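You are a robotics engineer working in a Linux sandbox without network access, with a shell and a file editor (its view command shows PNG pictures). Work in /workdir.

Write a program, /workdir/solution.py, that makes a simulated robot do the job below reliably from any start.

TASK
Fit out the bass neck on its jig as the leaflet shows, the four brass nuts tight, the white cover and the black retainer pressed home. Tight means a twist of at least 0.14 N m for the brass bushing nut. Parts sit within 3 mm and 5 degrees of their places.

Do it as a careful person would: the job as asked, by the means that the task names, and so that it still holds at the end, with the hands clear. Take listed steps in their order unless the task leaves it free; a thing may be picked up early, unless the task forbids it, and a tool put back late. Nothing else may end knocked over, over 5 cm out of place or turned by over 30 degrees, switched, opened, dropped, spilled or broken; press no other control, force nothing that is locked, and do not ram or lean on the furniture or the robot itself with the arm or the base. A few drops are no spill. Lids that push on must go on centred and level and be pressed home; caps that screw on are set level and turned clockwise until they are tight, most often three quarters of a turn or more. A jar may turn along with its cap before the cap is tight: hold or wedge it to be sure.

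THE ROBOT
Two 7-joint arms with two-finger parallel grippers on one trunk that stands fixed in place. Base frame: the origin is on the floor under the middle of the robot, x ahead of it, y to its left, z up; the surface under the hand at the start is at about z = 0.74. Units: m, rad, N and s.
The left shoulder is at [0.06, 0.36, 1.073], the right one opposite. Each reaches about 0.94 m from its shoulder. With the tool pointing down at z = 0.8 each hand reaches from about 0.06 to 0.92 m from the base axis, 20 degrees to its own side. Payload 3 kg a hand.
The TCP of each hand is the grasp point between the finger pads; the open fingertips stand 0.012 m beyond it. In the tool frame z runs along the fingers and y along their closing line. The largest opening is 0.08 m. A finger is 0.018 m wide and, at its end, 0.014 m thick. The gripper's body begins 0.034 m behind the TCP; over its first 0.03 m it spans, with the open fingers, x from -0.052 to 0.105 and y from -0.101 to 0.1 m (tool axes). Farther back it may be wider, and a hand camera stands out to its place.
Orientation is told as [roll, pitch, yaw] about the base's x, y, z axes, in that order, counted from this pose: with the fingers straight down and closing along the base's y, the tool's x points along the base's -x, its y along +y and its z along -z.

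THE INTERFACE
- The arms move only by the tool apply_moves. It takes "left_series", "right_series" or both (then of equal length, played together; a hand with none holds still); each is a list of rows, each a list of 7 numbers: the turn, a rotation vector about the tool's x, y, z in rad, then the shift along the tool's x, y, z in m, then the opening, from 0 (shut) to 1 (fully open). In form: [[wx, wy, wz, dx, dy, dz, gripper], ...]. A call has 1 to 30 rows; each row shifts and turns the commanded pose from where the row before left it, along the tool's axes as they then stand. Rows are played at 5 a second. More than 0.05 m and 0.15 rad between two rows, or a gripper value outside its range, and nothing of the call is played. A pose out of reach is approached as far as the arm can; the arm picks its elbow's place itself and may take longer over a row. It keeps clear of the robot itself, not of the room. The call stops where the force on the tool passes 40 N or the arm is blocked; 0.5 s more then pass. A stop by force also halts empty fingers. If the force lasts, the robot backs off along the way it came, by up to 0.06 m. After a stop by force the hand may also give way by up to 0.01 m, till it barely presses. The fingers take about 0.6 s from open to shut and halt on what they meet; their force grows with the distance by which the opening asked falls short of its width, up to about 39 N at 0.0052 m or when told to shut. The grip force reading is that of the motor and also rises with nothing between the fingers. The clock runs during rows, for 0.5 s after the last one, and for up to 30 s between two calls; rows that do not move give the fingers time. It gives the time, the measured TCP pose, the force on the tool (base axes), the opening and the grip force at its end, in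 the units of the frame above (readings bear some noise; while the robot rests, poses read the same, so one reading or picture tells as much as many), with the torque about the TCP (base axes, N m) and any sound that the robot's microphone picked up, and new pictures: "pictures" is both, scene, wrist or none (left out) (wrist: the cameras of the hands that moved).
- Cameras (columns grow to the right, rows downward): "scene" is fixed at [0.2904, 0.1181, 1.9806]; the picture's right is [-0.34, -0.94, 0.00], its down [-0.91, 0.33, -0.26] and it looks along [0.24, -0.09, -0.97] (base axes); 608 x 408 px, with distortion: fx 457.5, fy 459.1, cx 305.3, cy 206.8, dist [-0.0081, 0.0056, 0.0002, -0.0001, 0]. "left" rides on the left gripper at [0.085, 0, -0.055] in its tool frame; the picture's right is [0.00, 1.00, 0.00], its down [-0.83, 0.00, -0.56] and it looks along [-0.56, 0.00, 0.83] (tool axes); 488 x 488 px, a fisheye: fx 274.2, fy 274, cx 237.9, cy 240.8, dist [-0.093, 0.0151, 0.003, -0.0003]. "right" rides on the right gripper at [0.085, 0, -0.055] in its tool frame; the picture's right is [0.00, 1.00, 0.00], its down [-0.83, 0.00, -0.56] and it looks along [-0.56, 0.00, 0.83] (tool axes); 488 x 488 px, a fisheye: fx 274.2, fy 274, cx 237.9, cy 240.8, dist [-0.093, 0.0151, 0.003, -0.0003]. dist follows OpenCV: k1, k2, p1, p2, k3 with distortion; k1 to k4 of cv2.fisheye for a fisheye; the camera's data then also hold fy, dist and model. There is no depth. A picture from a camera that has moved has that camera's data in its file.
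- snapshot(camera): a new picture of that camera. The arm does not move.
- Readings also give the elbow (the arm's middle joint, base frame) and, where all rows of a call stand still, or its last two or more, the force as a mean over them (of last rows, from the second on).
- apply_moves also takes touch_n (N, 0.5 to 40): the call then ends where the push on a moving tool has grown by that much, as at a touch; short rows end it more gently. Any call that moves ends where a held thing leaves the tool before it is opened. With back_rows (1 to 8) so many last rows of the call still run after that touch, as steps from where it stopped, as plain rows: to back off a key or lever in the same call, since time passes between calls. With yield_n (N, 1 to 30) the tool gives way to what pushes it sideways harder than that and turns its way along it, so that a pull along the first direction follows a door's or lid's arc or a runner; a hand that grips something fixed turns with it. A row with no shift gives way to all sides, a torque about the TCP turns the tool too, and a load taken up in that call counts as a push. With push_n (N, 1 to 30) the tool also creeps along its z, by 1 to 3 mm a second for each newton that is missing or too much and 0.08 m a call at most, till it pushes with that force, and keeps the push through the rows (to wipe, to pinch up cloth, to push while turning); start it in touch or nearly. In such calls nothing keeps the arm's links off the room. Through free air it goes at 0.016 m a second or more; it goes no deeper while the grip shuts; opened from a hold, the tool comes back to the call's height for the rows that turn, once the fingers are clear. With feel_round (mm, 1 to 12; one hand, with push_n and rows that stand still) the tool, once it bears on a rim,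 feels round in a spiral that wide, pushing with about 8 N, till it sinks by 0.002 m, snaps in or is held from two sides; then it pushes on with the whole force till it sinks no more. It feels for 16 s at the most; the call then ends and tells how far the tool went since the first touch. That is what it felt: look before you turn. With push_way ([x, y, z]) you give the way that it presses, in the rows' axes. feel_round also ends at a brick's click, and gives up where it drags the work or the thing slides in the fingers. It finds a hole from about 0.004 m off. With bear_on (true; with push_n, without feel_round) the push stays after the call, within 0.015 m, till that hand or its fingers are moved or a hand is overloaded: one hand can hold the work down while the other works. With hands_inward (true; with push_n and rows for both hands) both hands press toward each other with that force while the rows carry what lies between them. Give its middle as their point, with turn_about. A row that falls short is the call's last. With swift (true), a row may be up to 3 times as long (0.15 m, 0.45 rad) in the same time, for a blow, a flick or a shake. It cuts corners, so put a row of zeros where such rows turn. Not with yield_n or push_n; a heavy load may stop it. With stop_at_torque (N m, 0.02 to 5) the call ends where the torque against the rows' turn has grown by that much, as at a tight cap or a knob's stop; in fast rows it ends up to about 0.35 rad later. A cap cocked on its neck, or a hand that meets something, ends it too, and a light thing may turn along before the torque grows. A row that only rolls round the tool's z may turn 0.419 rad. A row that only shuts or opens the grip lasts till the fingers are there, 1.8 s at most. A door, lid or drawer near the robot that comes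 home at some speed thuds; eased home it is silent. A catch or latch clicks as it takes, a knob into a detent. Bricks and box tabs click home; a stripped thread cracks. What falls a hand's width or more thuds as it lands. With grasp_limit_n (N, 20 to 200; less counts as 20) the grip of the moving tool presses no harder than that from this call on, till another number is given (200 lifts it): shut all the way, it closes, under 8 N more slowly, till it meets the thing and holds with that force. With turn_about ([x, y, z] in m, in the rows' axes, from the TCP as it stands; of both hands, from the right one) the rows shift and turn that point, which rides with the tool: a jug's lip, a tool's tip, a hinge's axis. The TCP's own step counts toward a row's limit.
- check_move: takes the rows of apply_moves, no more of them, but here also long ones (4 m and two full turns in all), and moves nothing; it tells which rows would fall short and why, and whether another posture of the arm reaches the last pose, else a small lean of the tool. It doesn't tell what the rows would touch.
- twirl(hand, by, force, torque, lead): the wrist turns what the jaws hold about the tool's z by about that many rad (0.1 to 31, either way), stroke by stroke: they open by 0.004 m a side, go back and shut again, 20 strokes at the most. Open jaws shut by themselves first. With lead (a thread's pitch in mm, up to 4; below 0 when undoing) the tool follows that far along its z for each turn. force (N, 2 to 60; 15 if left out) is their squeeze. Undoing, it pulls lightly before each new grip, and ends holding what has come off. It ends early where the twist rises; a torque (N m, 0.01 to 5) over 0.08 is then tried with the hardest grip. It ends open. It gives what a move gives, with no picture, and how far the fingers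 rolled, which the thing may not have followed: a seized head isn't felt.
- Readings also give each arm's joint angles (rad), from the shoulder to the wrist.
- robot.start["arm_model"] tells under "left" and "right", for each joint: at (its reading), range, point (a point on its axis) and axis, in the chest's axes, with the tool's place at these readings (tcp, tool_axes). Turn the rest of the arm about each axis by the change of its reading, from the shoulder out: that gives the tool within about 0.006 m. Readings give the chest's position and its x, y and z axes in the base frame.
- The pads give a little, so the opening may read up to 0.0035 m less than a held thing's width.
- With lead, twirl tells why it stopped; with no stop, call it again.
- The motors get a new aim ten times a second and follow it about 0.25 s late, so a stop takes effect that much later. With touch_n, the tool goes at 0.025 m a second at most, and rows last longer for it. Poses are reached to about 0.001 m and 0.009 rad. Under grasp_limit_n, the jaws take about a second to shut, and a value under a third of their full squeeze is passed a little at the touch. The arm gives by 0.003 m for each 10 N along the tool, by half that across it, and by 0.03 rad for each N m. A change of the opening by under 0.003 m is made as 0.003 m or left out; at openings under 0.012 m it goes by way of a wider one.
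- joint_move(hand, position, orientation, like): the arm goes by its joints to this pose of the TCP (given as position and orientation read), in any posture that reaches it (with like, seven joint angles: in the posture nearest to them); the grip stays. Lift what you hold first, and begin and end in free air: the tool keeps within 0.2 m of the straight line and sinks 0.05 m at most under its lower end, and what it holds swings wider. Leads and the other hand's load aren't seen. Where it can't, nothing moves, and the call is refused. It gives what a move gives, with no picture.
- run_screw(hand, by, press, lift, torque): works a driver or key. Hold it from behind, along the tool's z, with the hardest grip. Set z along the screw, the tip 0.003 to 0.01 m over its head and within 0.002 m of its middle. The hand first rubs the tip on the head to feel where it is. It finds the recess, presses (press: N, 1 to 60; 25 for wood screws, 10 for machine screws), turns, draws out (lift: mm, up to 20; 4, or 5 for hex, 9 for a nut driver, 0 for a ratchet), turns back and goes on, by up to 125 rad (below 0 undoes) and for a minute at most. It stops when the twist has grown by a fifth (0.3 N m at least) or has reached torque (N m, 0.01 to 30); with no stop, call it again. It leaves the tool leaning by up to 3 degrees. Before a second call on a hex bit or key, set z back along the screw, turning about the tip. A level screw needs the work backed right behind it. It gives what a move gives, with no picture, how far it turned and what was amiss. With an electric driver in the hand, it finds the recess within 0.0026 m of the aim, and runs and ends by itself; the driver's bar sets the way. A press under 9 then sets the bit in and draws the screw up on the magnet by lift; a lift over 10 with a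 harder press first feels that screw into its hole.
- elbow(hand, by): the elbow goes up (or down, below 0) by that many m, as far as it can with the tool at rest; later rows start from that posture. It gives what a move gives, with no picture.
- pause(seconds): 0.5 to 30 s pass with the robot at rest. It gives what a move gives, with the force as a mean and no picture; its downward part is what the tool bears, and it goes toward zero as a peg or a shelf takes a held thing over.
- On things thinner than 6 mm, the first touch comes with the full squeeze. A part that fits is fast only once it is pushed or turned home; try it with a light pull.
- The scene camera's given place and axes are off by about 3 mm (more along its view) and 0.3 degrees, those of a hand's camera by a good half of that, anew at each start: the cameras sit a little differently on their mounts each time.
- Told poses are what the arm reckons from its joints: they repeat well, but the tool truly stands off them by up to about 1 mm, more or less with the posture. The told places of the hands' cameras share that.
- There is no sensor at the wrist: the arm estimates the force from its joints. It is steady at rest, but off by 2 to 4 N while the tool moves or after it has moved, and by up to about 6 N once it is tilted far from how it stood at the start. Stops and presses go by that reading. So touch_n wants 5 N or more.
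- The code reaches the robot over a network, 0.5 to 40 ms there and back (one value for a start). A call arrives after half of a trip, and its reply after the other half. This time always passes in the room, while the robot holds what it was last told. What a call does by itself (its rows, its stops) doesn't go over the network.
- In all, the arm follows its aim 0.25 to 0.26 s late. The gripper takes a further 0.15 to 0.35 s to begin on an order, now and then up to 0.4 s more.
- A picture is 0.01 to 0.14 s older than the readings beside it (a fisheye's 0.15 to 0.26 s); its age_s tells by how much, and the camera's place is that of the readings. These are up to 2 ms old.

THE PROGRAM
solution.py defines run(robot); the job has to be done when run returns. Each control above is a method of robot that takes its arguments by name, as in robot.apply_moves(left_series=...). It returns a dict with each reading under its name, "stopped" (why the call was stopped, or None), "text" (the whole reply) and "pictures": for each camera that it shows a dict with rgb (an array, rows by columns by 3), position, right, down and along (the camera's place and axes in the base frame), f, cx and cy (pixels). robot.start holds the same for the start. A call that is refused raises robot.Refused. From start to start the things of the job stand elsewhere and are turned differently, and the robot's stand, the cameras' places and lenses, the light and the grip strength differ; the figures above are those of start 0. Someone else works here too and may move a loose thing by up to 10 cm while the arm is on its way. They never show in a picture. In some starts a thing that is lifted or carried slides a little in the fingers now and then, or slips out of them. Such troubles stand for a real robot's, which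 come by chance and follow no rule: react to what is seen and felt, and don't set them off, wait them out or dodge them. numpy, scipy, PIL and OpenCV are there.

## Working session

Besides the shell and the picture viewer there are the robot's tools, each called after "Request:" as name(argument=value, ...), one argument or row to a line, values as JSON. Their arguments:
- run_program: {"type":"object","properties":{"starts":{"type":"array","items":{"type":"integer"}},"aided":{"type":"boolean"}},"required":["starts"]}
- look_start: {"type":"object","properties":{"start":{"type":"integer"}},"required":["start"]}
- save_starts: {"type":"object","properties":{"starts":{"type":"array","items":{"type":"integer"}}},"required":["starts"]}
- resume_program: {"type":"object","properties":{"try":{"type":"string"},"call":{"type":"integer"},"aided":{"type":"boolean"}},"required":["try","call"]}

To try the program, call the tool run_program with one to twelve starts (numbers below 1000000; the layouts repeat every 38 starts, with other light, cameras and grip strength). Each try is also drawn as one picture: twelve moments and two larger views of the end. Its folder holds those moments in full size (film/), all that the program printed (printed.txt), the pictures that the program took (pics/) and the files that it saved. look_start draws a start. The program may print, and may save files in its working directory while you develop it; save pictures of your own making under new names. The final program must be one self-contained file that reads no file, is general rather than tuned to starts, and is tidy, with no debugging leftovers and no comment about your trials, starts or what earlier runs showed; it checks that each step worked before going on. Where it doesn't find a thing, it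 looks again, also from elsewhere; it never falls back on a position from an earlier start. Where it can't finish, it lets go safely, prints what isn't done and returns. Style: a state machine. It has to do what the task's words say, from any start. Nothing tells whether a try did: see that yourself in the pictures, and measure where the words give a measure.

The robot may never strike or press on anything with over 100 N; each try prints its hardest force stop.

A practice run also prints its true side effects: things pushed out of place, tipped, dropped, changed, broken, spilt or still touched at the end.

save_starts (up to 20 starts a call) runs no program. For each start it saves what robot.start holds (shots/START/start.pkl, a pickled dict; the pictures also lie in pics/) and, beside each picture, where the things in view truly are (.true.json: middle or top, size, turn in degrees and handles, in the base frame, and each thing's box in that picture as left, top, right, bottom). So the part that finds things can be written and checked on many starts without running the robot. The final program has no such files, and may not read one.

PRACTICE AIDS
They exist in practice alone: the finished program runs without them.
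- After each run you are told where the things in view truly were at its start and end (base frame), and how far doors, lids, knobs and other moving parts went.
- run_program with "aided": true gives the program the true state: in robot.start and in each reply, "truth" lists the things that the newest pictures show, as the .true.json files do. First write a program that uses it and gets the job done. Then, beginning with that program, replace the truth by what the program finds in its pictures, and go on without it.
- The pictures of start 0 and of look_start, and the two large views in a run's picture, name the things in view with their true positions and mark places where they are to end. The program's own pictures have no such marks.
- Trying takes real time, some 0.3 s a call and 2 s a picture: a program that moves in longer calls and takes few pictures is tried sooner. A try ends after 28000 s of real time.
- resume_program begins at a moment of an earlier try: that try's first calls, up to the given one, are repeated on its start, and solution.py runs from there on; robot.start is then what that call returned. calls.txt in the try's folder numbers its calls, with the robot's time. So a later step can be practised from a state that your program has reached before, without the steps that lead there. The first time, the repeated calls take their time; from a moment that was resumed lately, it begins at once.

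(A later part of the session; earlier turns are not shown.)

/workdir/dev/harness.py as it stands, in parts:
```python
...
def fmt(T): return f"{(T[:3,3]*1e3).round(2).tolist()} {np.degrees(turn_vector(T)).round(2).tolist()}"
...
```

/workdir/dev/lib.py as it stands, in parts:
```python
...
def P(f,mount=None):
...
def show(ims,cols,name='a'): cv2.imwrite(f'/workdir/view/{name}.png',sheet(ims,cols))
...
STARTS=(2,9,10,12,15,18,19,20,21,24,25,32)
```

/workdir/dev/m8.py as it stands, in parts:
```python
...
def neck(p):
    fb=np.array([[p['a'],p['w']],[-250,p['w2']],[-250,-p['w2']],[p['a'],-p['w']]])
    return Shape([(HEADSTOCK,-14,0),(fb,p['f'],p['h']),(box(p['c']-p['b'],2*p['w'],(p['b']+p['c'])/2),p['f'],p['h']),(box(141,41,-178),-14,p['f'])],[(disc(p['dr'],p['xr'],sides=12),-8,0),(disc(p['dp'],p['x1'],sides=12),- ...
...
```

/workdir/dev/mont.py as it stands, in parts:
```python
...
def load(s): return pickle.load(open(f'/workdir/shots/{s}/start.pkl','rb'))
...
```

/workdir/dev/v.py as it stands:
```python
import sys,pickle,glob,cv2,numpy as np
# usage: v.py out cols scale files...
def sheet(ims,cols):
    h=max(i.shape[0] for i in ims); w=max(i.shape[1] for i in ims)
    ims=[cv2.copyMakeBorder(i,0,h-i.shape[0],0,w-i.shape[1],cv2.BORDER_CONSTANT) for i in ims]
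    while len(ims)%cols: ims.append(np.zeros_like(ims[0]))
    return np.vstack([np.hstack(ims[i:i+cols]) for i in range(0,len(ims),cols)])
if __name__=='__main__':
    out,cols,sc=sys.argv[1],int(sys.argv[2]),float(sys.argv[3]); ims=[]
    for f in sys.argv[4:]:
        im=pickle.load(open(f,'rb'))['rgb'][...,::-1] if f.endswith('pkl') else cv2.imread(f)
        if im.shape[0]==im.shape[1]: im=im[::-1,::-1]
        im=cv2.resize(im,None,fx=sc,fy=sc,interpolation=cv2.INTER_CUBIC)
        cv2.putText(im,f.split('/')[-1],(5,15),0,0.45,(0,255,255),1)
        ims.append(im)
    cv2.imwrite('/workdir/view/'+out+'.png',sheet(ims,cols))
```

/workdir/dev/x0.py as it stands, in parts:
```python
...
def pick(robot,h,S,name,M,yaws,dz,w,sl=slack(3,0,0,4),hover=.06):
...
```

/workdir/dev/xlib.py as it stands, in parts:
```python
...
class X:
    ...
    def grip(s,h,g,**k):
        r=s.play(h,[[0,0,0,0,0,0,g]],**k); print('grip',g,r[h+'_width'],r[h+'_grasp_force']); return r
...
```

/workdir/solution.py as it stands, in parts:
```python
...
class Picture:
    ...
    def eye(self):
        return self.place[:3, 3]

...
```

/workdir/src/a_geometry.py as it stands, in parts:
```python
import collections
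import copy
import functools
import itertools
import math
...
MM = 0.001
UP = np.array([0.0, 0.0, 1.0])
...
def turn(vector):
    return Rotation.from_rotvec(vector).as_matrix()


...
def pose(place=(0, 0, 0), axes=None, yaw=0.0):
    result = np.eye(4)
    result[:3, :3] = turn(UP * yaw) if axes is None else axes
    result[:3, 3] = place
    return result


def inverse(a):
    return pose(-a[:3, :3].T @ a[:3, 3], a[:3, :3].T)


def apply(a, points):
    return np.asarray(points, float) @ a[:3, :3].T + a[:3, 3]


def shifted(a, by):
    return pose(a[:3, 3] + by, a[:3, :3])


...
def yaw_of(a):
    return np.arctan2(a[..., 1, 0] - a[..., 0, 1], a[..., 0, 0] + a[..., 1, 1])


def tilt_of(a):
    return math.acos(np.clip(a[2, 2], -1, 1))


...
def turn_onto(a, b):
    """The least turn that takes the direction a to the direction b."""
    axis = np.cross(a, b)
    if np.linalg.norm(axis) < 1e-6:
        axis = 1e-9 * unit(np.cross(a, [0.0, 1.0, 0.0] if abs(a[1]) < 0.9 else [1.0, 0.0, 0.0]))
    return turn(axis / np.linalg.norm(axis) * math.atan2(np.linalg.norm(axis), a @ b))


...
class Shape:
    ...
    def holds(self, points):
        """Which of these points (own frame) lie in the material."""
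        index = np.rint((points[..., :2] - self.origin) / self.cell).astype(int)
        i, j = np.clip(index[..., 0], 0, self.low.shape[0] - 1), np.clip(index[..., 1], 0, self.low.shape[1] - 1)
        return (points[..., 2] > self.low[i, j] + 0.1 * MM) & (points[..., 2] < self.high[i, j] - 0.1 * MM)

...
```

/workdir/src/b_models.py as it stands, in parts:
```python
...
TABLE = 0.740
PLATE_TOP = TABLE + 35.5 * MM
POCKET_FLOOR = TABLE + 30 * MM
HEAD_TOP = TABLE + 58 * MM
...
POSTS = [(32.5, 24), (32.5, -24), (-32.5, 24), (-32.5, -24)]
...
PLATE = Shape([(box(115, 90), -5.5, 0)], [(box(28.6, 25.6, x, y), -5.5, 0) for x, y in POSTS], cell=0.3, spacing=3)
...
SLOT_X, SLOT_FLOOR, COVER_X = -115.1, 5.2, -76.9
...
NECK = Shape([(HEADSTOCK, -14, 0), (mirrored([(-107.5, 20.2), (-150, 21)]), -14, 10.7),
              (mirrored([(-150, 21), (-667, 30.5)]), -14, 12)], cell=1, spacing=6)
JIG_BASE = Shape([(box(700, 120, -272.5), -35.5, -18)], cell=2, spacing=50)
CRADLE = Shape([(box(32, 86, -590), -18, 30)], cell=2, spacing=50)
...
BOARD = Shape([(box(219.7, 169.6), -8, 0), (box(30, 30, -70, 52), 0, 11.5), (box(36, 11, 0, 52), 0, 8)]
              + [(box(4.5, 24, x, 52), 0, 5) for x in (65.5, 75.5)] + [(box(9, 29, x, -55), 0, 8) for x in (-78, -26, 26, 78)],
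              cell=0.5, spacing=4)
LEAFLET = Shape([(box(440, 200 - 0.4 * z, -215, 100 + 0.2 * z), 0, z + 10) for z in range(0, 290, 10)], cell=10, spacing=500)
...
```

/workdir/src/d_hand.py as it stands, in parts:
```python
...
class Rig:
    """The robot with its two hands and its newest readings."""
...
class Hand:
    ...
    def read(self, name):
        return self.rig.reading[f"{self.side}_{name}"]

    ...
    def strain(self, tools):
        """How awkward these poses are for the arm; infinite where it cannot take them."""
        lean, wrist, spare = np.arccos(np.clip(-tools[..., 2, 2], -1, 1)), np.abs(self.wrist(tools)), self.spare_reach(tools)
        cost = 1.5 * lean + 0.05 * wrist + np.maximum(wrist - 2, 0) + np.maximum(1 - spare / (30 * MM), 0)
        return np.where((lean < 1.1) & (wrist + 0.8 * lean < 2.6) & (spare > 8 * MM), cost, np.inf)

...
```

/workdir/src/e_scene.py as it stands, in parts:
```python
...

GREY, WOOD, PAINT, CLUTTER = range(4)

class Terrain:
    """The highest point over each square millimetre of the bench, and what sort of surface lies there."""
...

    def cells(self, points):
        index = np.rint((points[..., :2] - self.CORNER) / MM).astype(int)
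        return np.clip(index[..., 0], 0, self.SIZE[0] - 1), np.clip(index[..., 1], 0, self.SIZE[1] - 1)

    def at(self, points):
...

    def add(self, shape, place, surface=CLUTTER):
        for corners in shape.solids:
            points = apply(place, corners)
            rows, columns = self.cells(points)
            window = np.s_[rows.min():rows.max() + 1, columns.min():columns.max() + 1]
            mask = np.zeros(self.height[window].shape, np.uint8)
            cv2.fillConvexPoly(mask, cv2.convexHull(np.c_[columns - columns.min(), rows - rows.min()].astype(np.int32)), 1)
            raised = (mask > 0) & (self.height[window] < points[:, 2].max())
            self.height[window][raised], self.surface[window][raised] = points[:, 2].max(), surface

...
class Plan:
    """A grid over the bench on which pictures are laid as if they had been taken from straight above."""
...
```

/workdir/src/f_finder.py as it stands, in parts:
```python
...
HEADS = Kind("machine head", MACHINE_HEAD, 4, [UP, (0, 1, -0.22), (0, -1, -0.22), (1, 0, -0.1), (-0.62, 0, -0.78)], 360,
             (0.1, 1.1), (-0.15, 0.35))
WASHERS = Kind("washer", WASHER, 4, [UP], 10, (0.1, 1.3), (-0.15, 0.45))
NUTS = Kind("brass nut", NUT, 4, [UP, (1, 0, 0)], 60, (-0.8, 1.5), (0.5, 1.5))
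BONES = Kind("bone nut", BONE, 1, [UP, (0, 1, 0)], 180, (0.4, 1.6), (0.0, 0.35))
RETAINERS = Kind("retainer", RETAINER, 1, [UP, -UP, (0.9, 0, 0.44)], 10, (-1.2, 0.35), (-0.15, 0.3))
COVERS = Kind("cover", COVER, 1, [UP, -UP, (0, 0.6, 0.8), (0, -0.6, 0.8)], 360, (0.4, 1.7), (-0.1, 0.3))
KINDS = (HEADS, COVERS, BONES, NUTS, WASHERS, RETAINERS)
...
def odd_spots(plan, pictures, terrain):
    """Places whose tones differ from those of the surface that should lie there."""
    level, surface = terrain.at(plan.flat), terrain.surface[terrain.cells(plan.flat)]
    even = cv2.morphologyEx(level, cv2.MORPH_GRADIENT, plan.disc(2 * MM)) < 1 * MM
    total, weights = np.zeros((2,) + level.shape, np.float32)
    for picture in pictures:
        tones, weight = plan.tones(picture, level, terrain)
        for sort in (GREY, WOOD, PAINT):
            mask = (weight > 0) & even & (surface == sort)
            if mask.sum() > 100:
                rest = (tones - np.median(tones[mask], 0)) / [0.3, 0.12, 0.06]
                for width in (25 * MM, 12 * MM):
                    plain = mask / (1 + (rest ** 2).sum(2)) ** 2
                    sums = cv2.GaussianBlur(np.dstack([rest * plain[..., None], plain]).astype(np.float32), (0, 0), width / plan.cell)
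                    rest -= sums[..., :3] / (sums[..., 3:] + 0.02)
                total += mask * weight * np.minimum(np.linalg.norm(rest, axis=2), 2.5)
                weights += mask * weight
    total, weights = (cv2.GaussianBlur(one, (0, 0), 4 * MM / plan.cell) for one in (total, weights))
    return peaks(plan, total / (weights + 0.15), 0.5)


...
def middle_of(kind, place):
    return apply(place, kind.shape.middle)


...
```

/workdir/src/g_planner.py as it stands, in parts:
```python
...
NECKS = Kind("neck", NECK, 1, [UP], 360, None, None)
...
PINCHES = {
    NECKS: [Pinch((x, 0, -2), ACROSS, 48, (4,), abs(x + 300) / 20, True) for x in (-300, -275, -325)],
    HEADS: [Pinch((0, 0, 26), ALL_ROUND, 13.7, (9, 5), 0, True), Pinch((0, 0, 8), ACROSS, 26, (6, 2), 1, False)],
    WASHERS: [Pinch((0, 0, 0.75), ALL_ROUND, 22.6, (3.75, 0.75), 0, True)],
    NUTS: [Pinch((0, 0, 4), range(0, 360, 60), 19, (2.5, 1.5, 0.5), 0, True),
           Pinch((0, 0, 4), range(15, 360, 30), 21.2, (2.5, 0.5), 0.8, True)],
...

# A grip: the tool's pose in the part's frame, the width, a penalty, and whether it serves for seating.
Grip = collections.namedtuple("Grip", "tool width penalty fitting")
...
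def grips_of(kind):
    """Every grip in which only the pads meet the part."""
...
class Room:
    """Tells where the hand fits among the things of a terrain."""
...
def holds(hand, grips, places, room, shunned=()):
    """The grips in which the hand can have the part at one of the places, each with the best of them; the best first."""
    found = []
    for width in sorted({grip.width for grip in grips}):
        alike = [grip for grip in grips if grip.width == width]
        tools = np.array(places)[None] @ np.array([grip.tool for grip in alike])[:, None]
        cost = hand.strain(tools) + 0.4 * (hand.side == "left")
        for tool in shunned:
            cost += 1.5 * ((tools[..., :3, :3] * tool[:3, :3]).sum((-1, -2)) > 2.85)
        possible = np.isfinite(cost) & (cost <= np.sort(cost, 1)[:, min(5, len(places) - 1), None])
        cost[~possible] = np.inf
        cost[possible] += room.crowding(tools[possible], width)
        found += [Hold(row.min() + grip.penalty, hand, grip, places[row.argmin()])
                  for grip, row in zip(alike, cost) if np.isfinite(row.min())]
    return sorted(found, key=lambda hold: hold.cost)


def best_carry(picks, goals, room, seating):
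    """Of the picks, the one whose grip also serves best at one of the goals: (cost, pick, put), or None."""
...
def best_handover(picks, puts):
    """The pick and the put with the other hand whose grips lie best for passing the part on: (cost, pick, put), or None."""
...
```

```bash
cd /workdir; python3 - <<'E'
import pickle
d=pickle.load(open('shots/4/start.pkl','rb'))
print(d.keys()); m=d['arm_model']; print(type(m['left']), m['left'].keys() if isinstance(m['left'],dict) else None)
for s in ('left','right'):
    print(str(m[s])[:900])
E
grep -h "stopped\|stop=[^N]" runs/012_start7/log.txt runs/013_start5/log.txt | cut -c1-500 | head; cat runs/013_start5/printed.txt | cut -c1-220 | head -40
```

```text
dict_keys(['stopped', 'text', 't', 'left_position', 'left_orientation', 'left_force', 'left_torque', 'left_width', 'left_grasp_force', 'left_joint angles', 'left_elbow', 'right_position', 'right_orientation', 'right_force', 'right_torque', 'right_width', 'right_grasp_force', 'right_joint angles', 'right_elbow', 'chest position', 'chest axes', 'pictures', 'arm_model'])
<class 'dict'> dict_keys(['at', 'range', 'point', 'axis', 'slides', 'tcp', 'tool_axes'])
{'at': [0.50772, 0.32393, 0.1131, 1.55491, -0.03787, 1.26467, 0.6271], 'range': [[-2.86234, 2.86234], [-1.72788, 1.72788], [-2.86234, 2.86234], [0.10472, 3.03687], [-2.86234, 2.86234], [-0.57596, 3.12414], [-3.64774, 2.07694]], 'point': [[0.06, 0.36, 0.0], [0.06, 0.36, 0.0], [0.1479, 0.3111, 0.2996], [0.2113, 0.2652, 0.2735], [0.5299, 0.0385, 0.2365], [0.5299, 0.0385, 0.2365], [0.6012, -0.0131, 0.1295]], 'axis': [[0.0, 0.0, -1.0], [0.4861, 0.8739, 0.0], [-0.2782, 0.1547, -0.948], [0.5766, 0.8162, -0.0359], [-0.7726, 0.559, 0.3011], [0.5862, 0.8101, 0.0001], [-0.0003, 0.0001, 1.0]], 'slides': [False, False, False, False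, False, False, False], 'tcp': [0.6012, -0.0131, 0.0295], 'tool_axes': [[-1.0, -0.0007, -0.0003], [-0.0007, 1.0, -0.0001], [0.0003, -0.0001, -1.0]]}
{'at': [-0.31364, -0.51348, -0.02042, 2.54696, -0.01065, 1.10741, -0.32638], 'range': [[-2.86234, 2.86234], [-1.72788, 1.72788], [-2.86234, 2.86234], [0.10472, 3.03687], [-2.86234, 2.86234], [-0.57596, 3.12414], [-3.64774, 2.07694]], 'point': [[0.06, -0.36, 0.0], [0.06, -0.36, 0.0], [-0.0876, -0.3121, 0.2753], [-0.0198, -0.3359, 0.3158], [0.3403, -0.4587, 0.2182], [0.3403, -0.4587, 0.2182], [0.4237, -0.4869, 0.1112]], 'axis': [[0.0, 0.0, 1.0], [0.3085, 0.9512, 0.0], [-0.4672, 0.1515, 0.8711], [0.3253, 0.9456, 0.01], [0.8476, -0.2869, -0.4464], [0.3208, 0.9471, 0.0005], [0.0007, 0.0003, -1.0]], 'slides': [False, False, False, False, False, False, False], 'tcp': [0.4237, -0.4869, 0.0112], 'tool_axes': [[-1.0, 0.0003, -0.0007], [0.0003, 1.0, 0.0003], [0.0007, 0.0003, -1.0]]}
48 t=66.1 apply_moves {'right_series': '3 rows sum [0.0, 0.0, 0.0, 0.0, 0.0, -0.101] g=0.000'} -> stop=stopped in row 3 (right hand): the held thing left the tool; the commanded pose is now the measured one position=[0.462, -0.242, 0.8696] orientation=[-0.002, -0.003, 1.937] force=[1.0, 1.2, -1.0] torque=[-0.04, 0.15, -0.26] width=0.0 grasp_force=34.3 :: stopped in row 3 (right hand): the held thing left the tool; the commanded pose is now the measured one
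78 t=96.9 apply_moves {'right_series': '4 rows sum [0.0, 0.0, 0.0, 0.0, -0.0, 0.013] g=0.000', 'touch_n': 7} -> stop=stopped in row 4 (right hand): the force on the tool changed by as much as was asked; the commanded pose now lies on the row's line, as far along as the tool got position=[0.5903, -0.0591, 0.8005] orientation=[0.003, 0.002, 0.004] force=[0.3, 0.4, 0.1] torque=[-0.01, 0.26, -0.13] width=0.013 grasp_force=43.8 :: stopped in row 4 (right hand): the force on the tool changed by as muc
102 t=121.5 apply_moves {'right_series': '4 rows sum [0.0, 0.0, 0.0, -0.0001, 0.0001, 0.013] g=0.000', 'touch_n': 7} -> stop=stopped in row 4 (right hand): the force on the tool changed by as much as was asked; the commanded pose now lies on the row's line, as far along as the tool got position=[0.6394, 0.0064, 0.8012] orientation=[-0.007, 0.005, -0.006] force=[0.7, 0.9, 1.1] torque=[-0.01, 0.25, -0.01] width=0.0128 grasp_force=44.1 :: stopped in row 4 (right hand): the force on the tool changed
134 t=151.6 apply_moves {'right_series': '4 rows sum [0.0, 0.0, 0.0, 0.0001, -0.0002, 0.013] g=0.000', 'touch_n': 7} -> stop=stopped in row 3 (right hand): the force on the tool changed by as much as was asked; the commanded pose now lies on the row's line, as far along as the tool got position=[0.5908, 0.0064, 0.8102] orientation=[0.018, -0.007, -3.137] force=[-0.1, 0.3, 0.8] torque=[0.1, 0.1, 0.01] width=0.0128 grasp_force=45.0 :: stopped in row 3 (right hand): the force on the tool changed by
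135 t=162.3 apply_moves {'right_series': '3 rows sum [0.0, 0.0, 0.0, 0.0, 0.0, 0.0] g=0.000', 'push_n': 8, 'feel_round': 3} -> stop=stopped in row 3 (right hand): it sank and bears again, or is held from two sides; the commanded pose is now the measured one position=[0.5899, 0.0058, 0.8048] orientation=[0.017, -0.014, -3.077] force=[-0.5, 1.2, 0.2] torque=[-0.08, 0.1, 0.03] width=0.0128 grasp_force=43.8 :: the right tool went since the first touch: [-0.0009, -0.0007, -0.0055] | stopped in row 3 
{'t': 160.5, 'right_position': [0.4993, -0.3494, 1.0015]} /workdir/runs/013_start5
neck [2.56, -0.72, 0.0] [-0.0, 0.0, 0.06] (0.7182565210065525, 404)
    at grasp [387.29, 320.18, 759.87] [-1 F [-0.9, -1.8, 0.0] w 0.0701 0.1  []
[0.03, -0.11, 0.04]
    closed [387.49, 320.18, 759.87] [13 F [-2.1, -0.6, 1.1] w 0.0478 27.2  []
    lifted [387.59, 320.08, 775.87] [13 F [-0.3, 0.2, -6.4] w 0.0478 27.3  []
[-0.18, -0.03, 0.01]
    up [386.79, 321.28, 854.87] [13 F [0.1, -0.3, -6.7] w 0.0478 27.1  []
    over [565.29, 373.48, 854.87] [-1 F [-1.2, -2.4, -6.1] w 0.0478 27.2  []
a seen-exp [0.15, -0.04, 2.56] [-0.77, -0.01, -0.28] seen-goal [-0.33, 0.45, 54.88] [-0.77, -0.17, -0.34] 0.71
b seen-exp [0.11, 0.09, 0.67] [-0.17, 0.1, -0.02] seen-goal [1.14, 1.17, 47.46] [-0.18, 0.02, 0.14] 0.72
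z0.034 seen-exp [0.17, 0.04, 0.2] [-0.09, 0.33, -0.0] seen-goal [0.77, 0.63, 34.15] [0.02, -0.05, 0.11] 0.75
     [564.09, 373.31, 839.04] [-1 F [1.5, -0.1, -3.9] w 0.0478 27.1  []
[-0.14, 0.17, 0.04]
z0.022 seen-exp [-0.02, -0.18, 0.75] [-0.12, 0.23, -0.04] seen-goal [0.45, 0.53, 23.24] [-0.12, 0.17, 0.07] 0.72
     [563.8, 373.39, 827.18] [-12 F [-0.5, -1.8, -6.1] w 0.0478 27.1  []
[0.07, -0.18, -0.01]
z0.016 seen-exp [0.1, -0.03, 0.56] [-0.17, 0.19, -0.02] seen-goal [0.42, 0.34, 17.05] [-0.25, 0.36, 0.04] 0.68
     [563.68, 373.22, 820.72] [-1 F [0.0, 0.3, -5.3] w 0.0478 26.8  []
[-0.14, 0.05, 0.03]
z0.008 seen-exp [-0.24, 0.03, -0.04] [-0.11, 0.11, -0.02] seen-goal [0.2, 0.15, 9.19] [-0.39, 0.48, 0.03] 0.62
     [563.58, 373.0, 812.76] [-12 F [0.0, -0.3, -5.8] w 0.0478 27.4  []
[-0.13, -0.06, 0.0]
z0.001 seen-exp [0.25, 0.14, 0.6] [-0.22, 0.65, 0.03] seen-goal [0.36, 0.0, 3.48] [-0.6, 1.11, 0.04] 0.67
     [563.68, 372.71, 806.54] [-1 F [-0.4, -0.5, -5.2] w 0.0478 26.8  []
[-0.1, -0.11, 0.08]
released seen-exp [0.36, -0.45, -1.15] [-0.1, 0.22, -0.34] seen-goal [0.98, 0.13, 2.04] [-0.71, 1.36, -0.29] 0.64
```

```bash
cd /workdir; python3 - <<'E'
p='src/e_scene.py'; s=open(p).read()
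s=s.replace("GREY, WOOD, PAINT, CLUTTER = range(4)","GREY, WOOD, PAINT, LACQUER, FRETS, CLUTTER = range(6)")
s=s.replace('''    def add(self, shape, place, surface=CLUTTER):
        for corners in shape.solids:
''','''    def add(self, shape, place, surfaces=CLUTTER):
        for corners, surface in zip(shape.solids, np.broadcast_to(surfaces, len(shape.solids))):
''')
open(p,'w').write(s)
p='src/f_finder.py'; s=open(p).read()
s=s.replace("for sort in (GREY, WOOD, PAINT):","for sort in range(CLUTTER):")
open(p,'w').write(s)
p='src/a_geometry.py'; s=open(p).read()
s=s.replace("import copy\n","import copy\nimport enum\n")
open(p,'w').write(s)
E
cat > src/h_bench.py <<'E'


# ---------------------------------------------------------------- what is known of the bench

class Part:
    """A thing of the kit and where it is."""

    def __init__(self, kind, place):
        self.kind, self.place = kind, place

    @property
    def middle(self):
        return middle_of(self.kind, self.place)


class Seat:
    """Where a part is to be put (mm): on the jig for machine heads and the neck, on the neck for the rest."""

    def __init__(self, kind, x, y, z, yaw=0.0):
        self.kind, self.local = kind, pose(np.array([x, y, z]) * MM, yaw=yaw)
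        self.part, self.fastened = None, False


def likenesses(kind):
    """The poses in a part's own frame that it may take just as well in its seat."""
    turns = [pose(yaw=yaw) for yaw in np.radians(range(0, 360, 15 if kind.period < 180 else kind.period))]
    flip = pose(2 * kind.shape.middle, turn([math.pi, 0, 0]))
    return turns + [one @ flip for one in turns if kind in (WASHERS, NUTS)]


class Bench:
    """The fixed things, the loose parts and the seats."""

    def __init__(self, jig, leaflet):
        self.jig, self.leaflet, self.board, self.corner, self.neck = jig, leaflet, None, None, None
        self.loose = []
        self.seats = [Seat(HEADS, x, y, (POCKET_FLOOR - PLATE_TOP) / MM, math.copysign(math.pi / 2, y)) for x, y in POSTS]
        self.seats += [Seat(NECKS, 0, 0, (HEAD_TOP - PLATE_TOP) / MM)]
        self.seats += [Seat(kind, x, y, z) for kind, z in ((WASHERS, 0.5), (NUTS, 2)) for x, y in POSTS]
        self.seats += [Seat(BONES, SLOT_X, 0, SLOT_FLOOR, math.pi / 2), Seat(RETAINERS, 0, 0, -8), Seat(COVERS, COVER_X, 0, -6.7)]

    def place_of(self, seat):
        return (self.jig if seat.kind in (HEADS, NECKS) else self.neck.place) @ seat.local

    def open_seats(self, kind):
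        return [seat for seat in self.seats if seat.kind is kind and not seat.part]

    def lying(self, kind):
        return [part for part in self.loose if part.kind is kind]

    def missing(self):
        """How many parts of each kind are neither seated nor known to lie about."""
        counts = {kind: len(self.open_seats(kind)) - len(self.lying(kind)) for kind in KINDS}
        return {kind: count for kind, count in counts.items() if count > 0}

    def sits_in(self, part, seat):
        """Whether the part lies as it should in the seat; a nut, or a part still to be pressed, may stand higher."""
        higher = {NUTS: 8.5, RETAINERS: 4.5, COVERS: 4.5}.get(part.kind, 2) * MM
        for likeness in likenesses(part.kind):
            off = inverse(self.place_of(seat) @ likeness) @ part.place
            height = (part.middle - middle_of(part.kind, self.place_of(seat)))[2]
            if np.linalg.norm(off[:2, 3]) < 2 * MM and height < higher and tilt_of(off) < 0.14 and abs(yaw_of(off)) < 0.14:
                return True
        return False

    def enter(self, part):
        """Books a part that was seen, as seated or as loose."""
        seat = next((seat for seat in self.open_seats(part.kind) if self.sits_in(part, seat)), None)
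        if seat:
            seat.part = part
        else:
            self.loose.append(part)

    def terrain(self, without=None, foreseen=False):
        """The map of all that is known, but for one part; if foreseen, with the machine heads and the neck on the jig."""
        terrain = Terrain()
        things = [(JIG_BASE, self.jig, WOOD), (PLATE, self.jig, PAINT), (CRADLE, self.jig, CLUTTER), (LEAFLET, self.leaflet, CLUTTER)]
        things += [(BOARD, self.board, WOOD)] * (self.board is not None)
        if foreseen:
            things += [(seat.kind.shape, self.place_of(seat), CLUTTER) for seat in self.seats if seat.kind in (HEADS, NECKS)]
        elif self.neck and self.neck is not without:
            things += [(NECK, self.neck.place, CLUTTER if self.open_seats(NECKS) else (LACQUER, FRETS, FRETS))]
        for part in self.loose + [seat.part for seat in self.seats if seat.part]:
            if part is not without and part is not self.neck and not (foreseen and part.kind is HEADS):
                things += [(part.kind.shape, part.place, CLUTTER)]
        for thing in things:
            terrain.add(*thing)
        return terrain

    def around(self, spot, radius):
        """The plan of the table round the spot."""
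        return Plan(np.maximum(spot[:2] - radius, self.corner + 8 * MM), np.maximum(spot[:2], self.corner) + radius, 1.5 * MM)

    def free_spots(self, part):
        """Some roomy spots on the table in front of the jig that will stay free."""
        taken = np.maximum(self.terrain(part).height, self.terrain(part, foreseen=True).height) > TABLE + MM
        room = cv2.distanceTransform((~taken).astype(np.uint8), cv2.DIST_L2, 5) * MM
        spots = Plan(self.corner + 45 * MM, self.jig[:2, 3] + [0.1, 0.4], 15 * MM).flat.reshape(-1, 2)
        cost = np.linalg.norm(spots - [0.45, self.jig[1, 3] - 0.05], axis=1) - 12 * np.minimum(room[Terrain.cells(spots)], 60 * MM)
        chosen = []
        for _ in range(3):
            chosen.append(spots[cost.argmin()])
            cost[np.linalg.norm(spots - chosen[-1], axis=1) < 50 * MM] = np.inf
        return chosen

    def resting_places(self, part, up, leans=(np.eye(3),)):
        """Poses in which the part could be set down on a free spot with that direction of its own pointing up."""
        shape, places = part.kind.shape, []
        for spot, yaw, lean in itertools.product(self.free_spots(part), np.radians(range(0, 360, 30)), leans):
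            axes = turn(UP * yaw) @ lean @ turn_onto(up, UP)
            places.append(pose([*(spot - (axes @ shape.middle)[:2]), TABLE - (shape.corners @ axes[2]).min()], axes))
        return places
E
python3 - <<'E'
p='/workdir/src/e_scene.py'; s=open(p).read()
s=s.replace('''    def cells(self, points):
        index = np.rint((points[..., :2] - self.CORNER) / MM).astype(int)
        return np.clip(index[..., 0], 0, self.SIZE[0] - 1), np.clip(index[..., 1], 0, self.SIZE[1] - 1)
''','''    @classmethod
    def cells(cls, points):
        index = np.rint((points[..., :2] - cls.CORNER) / MM).astype(int)
        return np.clip(index[..., 0], 0, cls.SIZE[0] - 1), np.clip(index[..., 1], 0, cls.SIZE[1] - 1)
''')
open(p,'w').write(s)
E
cat >> src/h_bench.py <<'E'


# ---------------------------------------------------------------- plans for one part

# How a part gets on: the pick, the put (with the other hand if it is passed on), and the seat or None for a free spot.
Move = collections.namedtuple("Move", "cost part pick put seat")
SLIGHT_LEANS = [turn([x, y, 0]) for x, y in ((0.17, 0), (-0.17, 0), (0, 0.17), (0, -0.17))]


class Planner:
    """Finds the hands and grips by which parts get to their seats, if need be by way of the table or the other hand."""

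    def __init__(self, hands, bench):
        self.hands, self.bench, self.failed = hands, bench, []

    def picks(self, part, room):
        shunned = [tool for tool in self.failed if np.linalg.norm(tool[:3, 3] - part.middle) < 40 * MM]
        return sorted((hold for hand in self.hands for hold in holds(hand, grips_of(part.kind), [part.place], room, shunned)),
                      key=lambda hold: hold.cost)

    def goals(self, seat):
        """The poses at which a part may be let go at its seat."""
        place = shifted(self.bench.place_of(seat), UP * SEATING[seat.kind].release * MM)
        return [place @ likeness for likeness in likenesses(seat.kind)]

    def to_seat(self, parts, seat):
        """The best move that takes one of the parts straight to the seat, or None."""
        moves = []
        for part in parts:
            room = Room(self.bench.terrain(part))
            found = best_carry(self.picks(part, room), self.goals(seat), room, True)
            moves += [Move(found[0], part, *found[1:], seat)] if found else []
            if found and found[0] < 0.9:
                break
        return min(moves, key=lambda move: move.cost, default=None)

    def aside(self, part, picks, room):
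        """The best move that stands the part up on a free spot, or None."""
        found = (best_carry(picks, self.bench.resting_places(part, UP), room, False)
                 or best_carry(picks, self.bench.resting_places(part, UP, SLIGHT_LEANS), room, False))
        return found and Move(found[0], part, *found[1:], None)

    def as_it_lies(self, part, picks, room):
        """The best move that lays the part on a free spot much as it lies now, or None."""
        up = max(part.kind.rests, key=lambda up: up @ part.place[2, :3])
        found = best_carry(picks, self.bench.resting_places(part, up), room, False)
        return found and Move(found[0], part, *found[1:], None)

    def passed_on(self, part, picks, room, seat):
        """The best move by which one hand passes the part to the other for the seat or a free spot, or None."""
        grips = [grip for grip in grips_of(part.kind) if grip.fitting]
        for goals, goal in ((self.goals(seat), seat), (self.bench.resting_places(part, UP), None)):
            found = best_handover(picks, sorted((put for hand in self.hands for put in holds(hand, grips, goals, room)),
                                                key=lambda put: put.cost))
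            if found:
                return Move(found[0], part, *found[1:], goal)
        return None

    def next_move(self, parts, seat):
        """The move that best brings one of the parts nearer to the seat, or None."""
        direct = self.to_seat(parts, seat)
        if direct and direct.cost < 4:
            return direct
        for part in [direct.part] if direct else parts:
            room = Room(self.bench.terrain(part))
            picks = self.picks(part, room)
            aside = self.aside(part, picks, room)
            if direct:
                return aside if aside and aside.cost + 1.5 < direct.cost else direct
            move = aside or self.passed_on(part, picks, room, seat) or self.as_it_lies(part, picks, room)
            if move:
                return move
        return None

    def clearing_move(self):
        """A move for a part that would be hard to get at once the neck is on the jig, or None."""
        for part in self.bench.loose:
            if part.kind is not HEADS and abs(apply(inverse(self.bench.jig), part.middle)[1]) < 0.16:
                later = self.picks(part, Room(self.bench.terrain(part, foreseen=True)))
                if not later or later[0].cost > 1.5:
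                    room = Room(self.bench.terrain(part))
                    picks = self.picks(part, room)
                    if picks and (not later or later[0].cost > picks[0].cost + 1):
                        move = self.aside(part, picks, room) or self.as_it_lies(part, picks, room)
                        if move:
                            return move
        return None
E
python3 - <<'E'
p='/workdir/src/g_planner.py'; s=open(p).read()
s=s.replace('''# A grip: the tool's''','''# How a part is seated: how far above its final place it is let go (mm), how widely it is felt into place (mm), with what force.
Seating = collections.namedtuple("Seating", "release feel force")
SEATING = {NECKS: Seating(0, 0, 0), HEADS: Seating(0, 3, 8), WASHERS: Seating(3.5, 2, 6), NUTS: Seating(6.3, 0, 0),
           BONES: Seating(0, 2, 8), RETAINERS: Seating(0, 2, 15), COVERS: Seating(2, 2, 12)}

# A grip: the tool's''')
s=s.replace("np.sort(cost, 1)[:, min(5, len(places) - 1), None]","np.sort(cost, 1)[:, min(7, len(places) - 1), None]")
open(p,'w').write(s)
E
cat > dev/p1.py <<'E'
"""plans the whole job offline from the found poses of the data starts"""
from lib import *
import time
class FakeRobot:
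    start={f'{s}_{k}':v for s,y in(('left',.5),('right',-.5)) for k,v in (('position',[.45,y,1.05]),('orientation',[0,0,0]),('width',.08))}
KN={k.name:k for k in KINDS}
def bench_of(s):
    G,m=pickle.load(open(f'/workdir/dev/cal{s}.pkl','rb')); N,B,Lf,tb=pickle.load(open(f'/workdir/dev/st{s}.pkl','rb'))
    b=Bench(G,Lf); b.board=B; b.corner=tb[0]; b.neck=Part(NECKS,N)
    b.loose=[Part(KN[n],p) for n,p in pickle.load(open(f'/workdir/dev/parts{s}.pkl','rb'))]
    return b
def lean(T): return round(math.degrees(math.acos(np.clip(-T[2,2],-1,1))))
def tell(m):
    a=m.pick.place@m.pick.grip.tool; b=m.put.place@m.put.grip.tool
    return f"{m.part.kind.name[:4]}{'' if m.seat else '>spot'} {m.pick.hand.side[0]}{'>'+m.put.hand.side[0] if m.put.hand is not m.pick.hand else ''} {m.cost:.1f}"+(f"[{lean(a)},{lean(b)},w{m.pick.grip.width*1e3:.0f},p{m.pick.grip.penalty:.1f}]" if lean(a)+lean(b)>1 or m.pick.grip.penalty else '')
def simulate(b):
    rig=Rig(FakeRobot); P=Planner(rig.hands,b); out=[]
    def do(m):
        out.append(tell(m)); p=m.part
        if m.seat:
            p.place=shifted(m.put.place,-UP*SEATING[p.kind].release*MM); m.seat.part=p
            if p in b.loose: b.loose.remove(p)
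        else:
            T=m.put.place; up=max(p.kind.rests,key=lambda up:up@T[2,:3]); ax=turn_onto(T[:3,:3]@up,UP)@T[:3,:3]
            p.place=pose([*T[:2,3],TABLE-(p.kind.shape.corners@ax[2]).min()],ax)
    for _ in range(6):
        m=P.clearing_move()
        if not m: break
        do(m)
    out.append('|')
    for K in (HEADS,NECKS,WASHERS,NUTS,BONES,RETAINERS,COVERS):
        for _ in range(8):
            if not b.open_seats(K): break
            m=P.next_move([b.neck] if K is NECKS else b.lying(K),b.open_seats(K)[0])
            if not m: out.append(f'**NO PLAN {K.name}**'); break
            do(m)
    return out
def work(s):
    t0=time.time(); o=simulate(bench_of(s)); return f'== {s} {time.time()-t0:.0f}s '+'; '.join(o)
if __name__=='__main__':
    import multiprocessing as mp
    cv2.setNumThreads(1)
    t0=time.time(); print({k.name:len(grips_of(k)) for k in PINCHES},time.time()-t0)
    with mp.Pool(2) as p:
        for r in p.imap(work,[int(a) for a in sys.argv[1:]] or STARTS): print(r,flush=True)
E
cd dev; OMP_NUM_THREADS=1 OPENBLAS_NUM_THREADS=1 timeout 570 python3 p1.py
```

```text
{'neck': 452, 'machine head': 2774, 'washer': 6912, 'brass nut': 6048, 'bone nut': 2592, 'retainer': 7264, 'cover': 1152} 0.9413294792175293
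== 2 6s |; mach r 0.1; mach r 0.1; mach r 0.1; mach r 0.1; neck l 0.9; wash r 0.5[0,0,w23,p0.4]; wash r 0.1; wash r 0.0; wash r 0.1; bras r 0.0; bras r 0.2[0,0,w19,p0.1]; bras r 0.4[0,0,w19,p0.3]; bras r 1.9[26,15,w19,p0.3]; bone r 0.1; reta r 0.0; cove r 0.6[0,0,w22,p0.3]
== 9 6s bras>spot r 3.2[22,22,w21,p1.1]; |; mach r 0.0; mach r 0.1; mach r 0.1; mach r 0.1; neck l 0.9; wash r 0.5[0,0,w23,p0.4]; wash r 0.1; wash r 0.0; wash r 0.0; bras r 0.1; bras r 0.0; bras r 0.0; bras r 0.0; bone r 1.6[8,8,w5,p1.1]; reta r 0.0; cove r 0.1
== 10 8s cove>spot r 0.8[0,0,w40,p0.7]; |; mach r 0.6[7,8,w14,p0.0]; mach r 0.1; mach r 0.4; mach r 0.1; neck l 0.9; wash r 0.5[0,0,w23,p0.4]; wash r 0.1; wash r 0.4; wash r 0.1; bras r 0.0; bras r 0.0; bras r 0.3; bras r 0.9[7,8,w19,p0.0]; **NO PLAN bone nut**; reta r 0.4[7,8,w19,p0.0]; cove r>l 1.1[0,0,w40,p0.7]
== 12 6s |; mach r 0.0; mach r 0.2; mach r 0.1; mach r 0.0; neck l 0.9; wash r 0.5[0,0,w23,p0.4]; wash r 0.1; wash r 0.1; wash r 0.1; bras r 0.0; bras r 0.0; bras r 0.0; bras r 1.5[22,23,w19,p0.3]; bone r 0.1; reta r 2.5[26,38,w19,p0.3]; cove l 1.8[7,8,w22,p0.5]
== 15 6s |; mach r 0.0; mach r 0.1; mach r 0.1; mach r 0.1; neck l 0.9; wash r 0.5[0,0,w23,p0.4]; wash r 0.1; wash r 0.1; wash r 0.1; bras r 0.0; bras r 0.3[0,0,w19,p0.3]; bras r 0.0; bras r 0.4[7,8,w19,p0.0]; bone r 0.3; reta l 0.9; cove>spot r 1.2[3,15,w40,p0.7]; cove r 0.1
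== 18 7s |; mach r 0.0; mach r 0.1; mach r 0.4; mach r 0.1; neck l 0.9; wash r 0.0; wash r 0.5[0,0,w23,p0.4]; wash r 0.4[6,0,w23,p0.0]; wash r 0.0; bras r 0.4[0,0,w19,p0.3]; bras r 0.0; bras r 0.9[8,8,w19,p0.5]; bras l 1.9[7,8,w19,p0.5]; bone r 1.1[4,15,w5,p0.3]; reta r 0.0; cove r 0.9[7,8,w22,p0.2]
== 19 19s reta>spot r 1.3[22,23,w19,p0.0]; |; mach r 0.0; mach r 0.1; mach r 0.5[8,8,w14,p0.0]; mach r 0.4[0,0,w14,p0.3]; neck l 0.9; wash r 0.4[0,0,w23,p0.3]; wash r 0.4[0,0,w23,p0.3]; wash r 0.9[8,8,w23,p0.0]; wash r 0.5[5,0,w23,p0.3]; bras r 0.1; bras r 0.0; bras r 0.5[8,8,w19,p0.0]; **NO PLAN brass nut**; bone r 1.0[7,8,w5,p0.2]; reta r 0.0; **NO PLAN cover**
== 20 14s bras>spot r 1.1[0,0,w21,p1.1]; |; mach r 0.0; mach r 0.1; mach r 0.1; **NO PLAN machine head**; neck l 0.9; wash r 0.5[0,0,w23,p0.4]; wash r 0.1; wash r 0.0; wash r 0.0; bras r 0.0; bras r 0.1; bras r 0.0; bras r 0.0; bone r 0.1; reta r>l 2.3[12,0,w19,p0.3]; **NO PLAN cover**
== 21 7s bras>spot r 1.3[7,7,w21,p0.8]; |; mach r 0.0; mach r 0.0; mach r 0.1; mach r 0.1; neck l 0.9; wash r 0.8[0,0,w23,p0.8]; wash r 0.4[0,0,w23,p0.3]; wash r 0.4[0,0,w23,p0.3]; wash r 0.2[3,0,w23,p0.0]; bras r 0.0; bras r 0.0; bras r 0.9[8,7,w19,p0.5]; bras r 1.5[8,7,w19,p0.5]; bone r 0.4[0,0,w5,p0.3]; reta r 0.0; cove>spot r 2.3[30,30,w40,p0.3]; cove r 0.1
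== 24 20s bone>spot r 1.6[15,15,w40,p0.8]; |; mach r 0.0; mach r 0.1; mach r 0.5[7,8,w14,p0.0]; mach r 0.1; neck l 0.9; wash r 0.5[0,0,w23,p0.4]; wash r 0.1; wash r 0.5[8,8,w23,p0.0]; wash r 0.1; bras r 0.3[0,0,w19,p0.3]; bras r 0.0; bras r 0.4[7,8,w19,p0.0]; **NO PLAN brass nut**; bone l 0.9; reta l>r 2.1[0,0,w9,p0.6]; cove r 1.2[8,8,w22,p0.2]
== 25 7s bras>spot r 0.8[7,7,w19,p0.0]; |; mach r 0.1; mach r 0.1; mach r 0.0; mach r 0.1; neck l 0.9; wash r 0.8[0,0,w23,p0.8]; wash r 0.1; wash r 0.3[0,0,w23,p0.3]; wash r 0.1; bras r 0.0; bras r 0.0; bras r 0.0; bras r 1.6[23,23,w19,p0.3]; bone r 0.1; reta r 0.0; cove>spot r 1.1[22,8,w40,p0.3]; cove r 0.1
== 32 6s |; mach r 0.0; mach r 0.1; mach r 0.1; mach r 0.1; neck l 0.9; wash r 0.5[0,0,w23,p0.4]; wash r 0.1; wash r 0.1; wash r 0.1; bras r 0.0; bras r 0.0; bras r 0.0; bras r 2.0[15,38,w19,p0.6]; bone r 2.2[22,23,w5,p0.3]; reta l 1.4[0,0,w19,p0.3]; cove r 0.4
```

```bash
cd /workdir/dev; cat > p2.py <<'E'
from p1 import *
def draw(b,part,half=.16):
    te=b.terrain(); i,j=te.cells(part.middle); n=int(half*1000)
    h=te.height[max(i-n,0):i+n,j-n:j+n]; im=cv2.applyColorMap(np.clip((h-TABLE)**.5*900,0,255).astype(np.uint8),cv2.COLORMAP_TURBO)
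    cv2.circle(im,(n,n),16,(255,255,255),1); return im[::-1,::-1].copy()
ims=[]
for s,K in ((10,BONES),(19,NUTS),(19,COVERS),(20,HEADS),(20,COVERS),(24,NUTS)):
    b=bench_of(s); rig=Rig(FakeRobot); P=Planner(rig.hands,b)
    for part in b.lying(K):
        room=Room(b.terrain(part)); pk=P.picks(part,room); later=P.picks(part,Room(b.terrain(part,True)))
        if len(pk)<200 or len(later)<100:
            tools=part.place@np.array([g.tool for g in grips_of(K)])
            print(s,K.name,fmt(part.place),'jig',(apply(inverse(b.jig),part.middle)*1e3).round(),'picks',len(pk),len(later),'reachable',[int(np.isfinite(h.strain(tools)).sum()) for h in rig.hands])
            ims.append(draw(b,part))
show(ims,4)
E
python3 p2.py
```

```text
10 bone nut [730.59, -35.06, 740.06] [-0.0, -0.0, 167.0] jig [109.  66. -30.] picks 0 0 reachable [479, 360]
19 brass nut [928.56, -343.7, 740.04] [-0.0, -0.0, 15.6] jig [266. 164. -31.] picks 0 0 reachable [158, 0]
19 cover [839.55, -179.21, 750.02] [179.03, -18.7, -0.0] jig [102.  75. -30.] picks 0 0 reachable [133, 0]
20 machine head [742.56, -99.84, 739.87] [-0.0, 0.0, -29.01] jig [36. 99. -9.] picks 501 0 reachable [950, 309]
20 cover [737.92, -30.98, 740.01] [-0.0, -0.0, 118.42] jig [-45.  74. -31.] picks 0 0 reachable [198, 153]
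24 brass nut [834.33, 2.43, 739.97] [-0.0, -0.0, 35.24] jig [ 20. 119. -32.] picks 0 0 reachable [241, 286]
24 brass nut [792.56, -168.7, 748.0] [-0.0, -0.0, 42.75] jig [191.  77. -24.] picks 56 55 reachable [946, 0]
24 brass nut [591.8, -372.0, 740.13] [-0.0, -0.0, 35.75] jig [ 394. -124.  -31.] picks 160 561 reachable [1479, 0]
```

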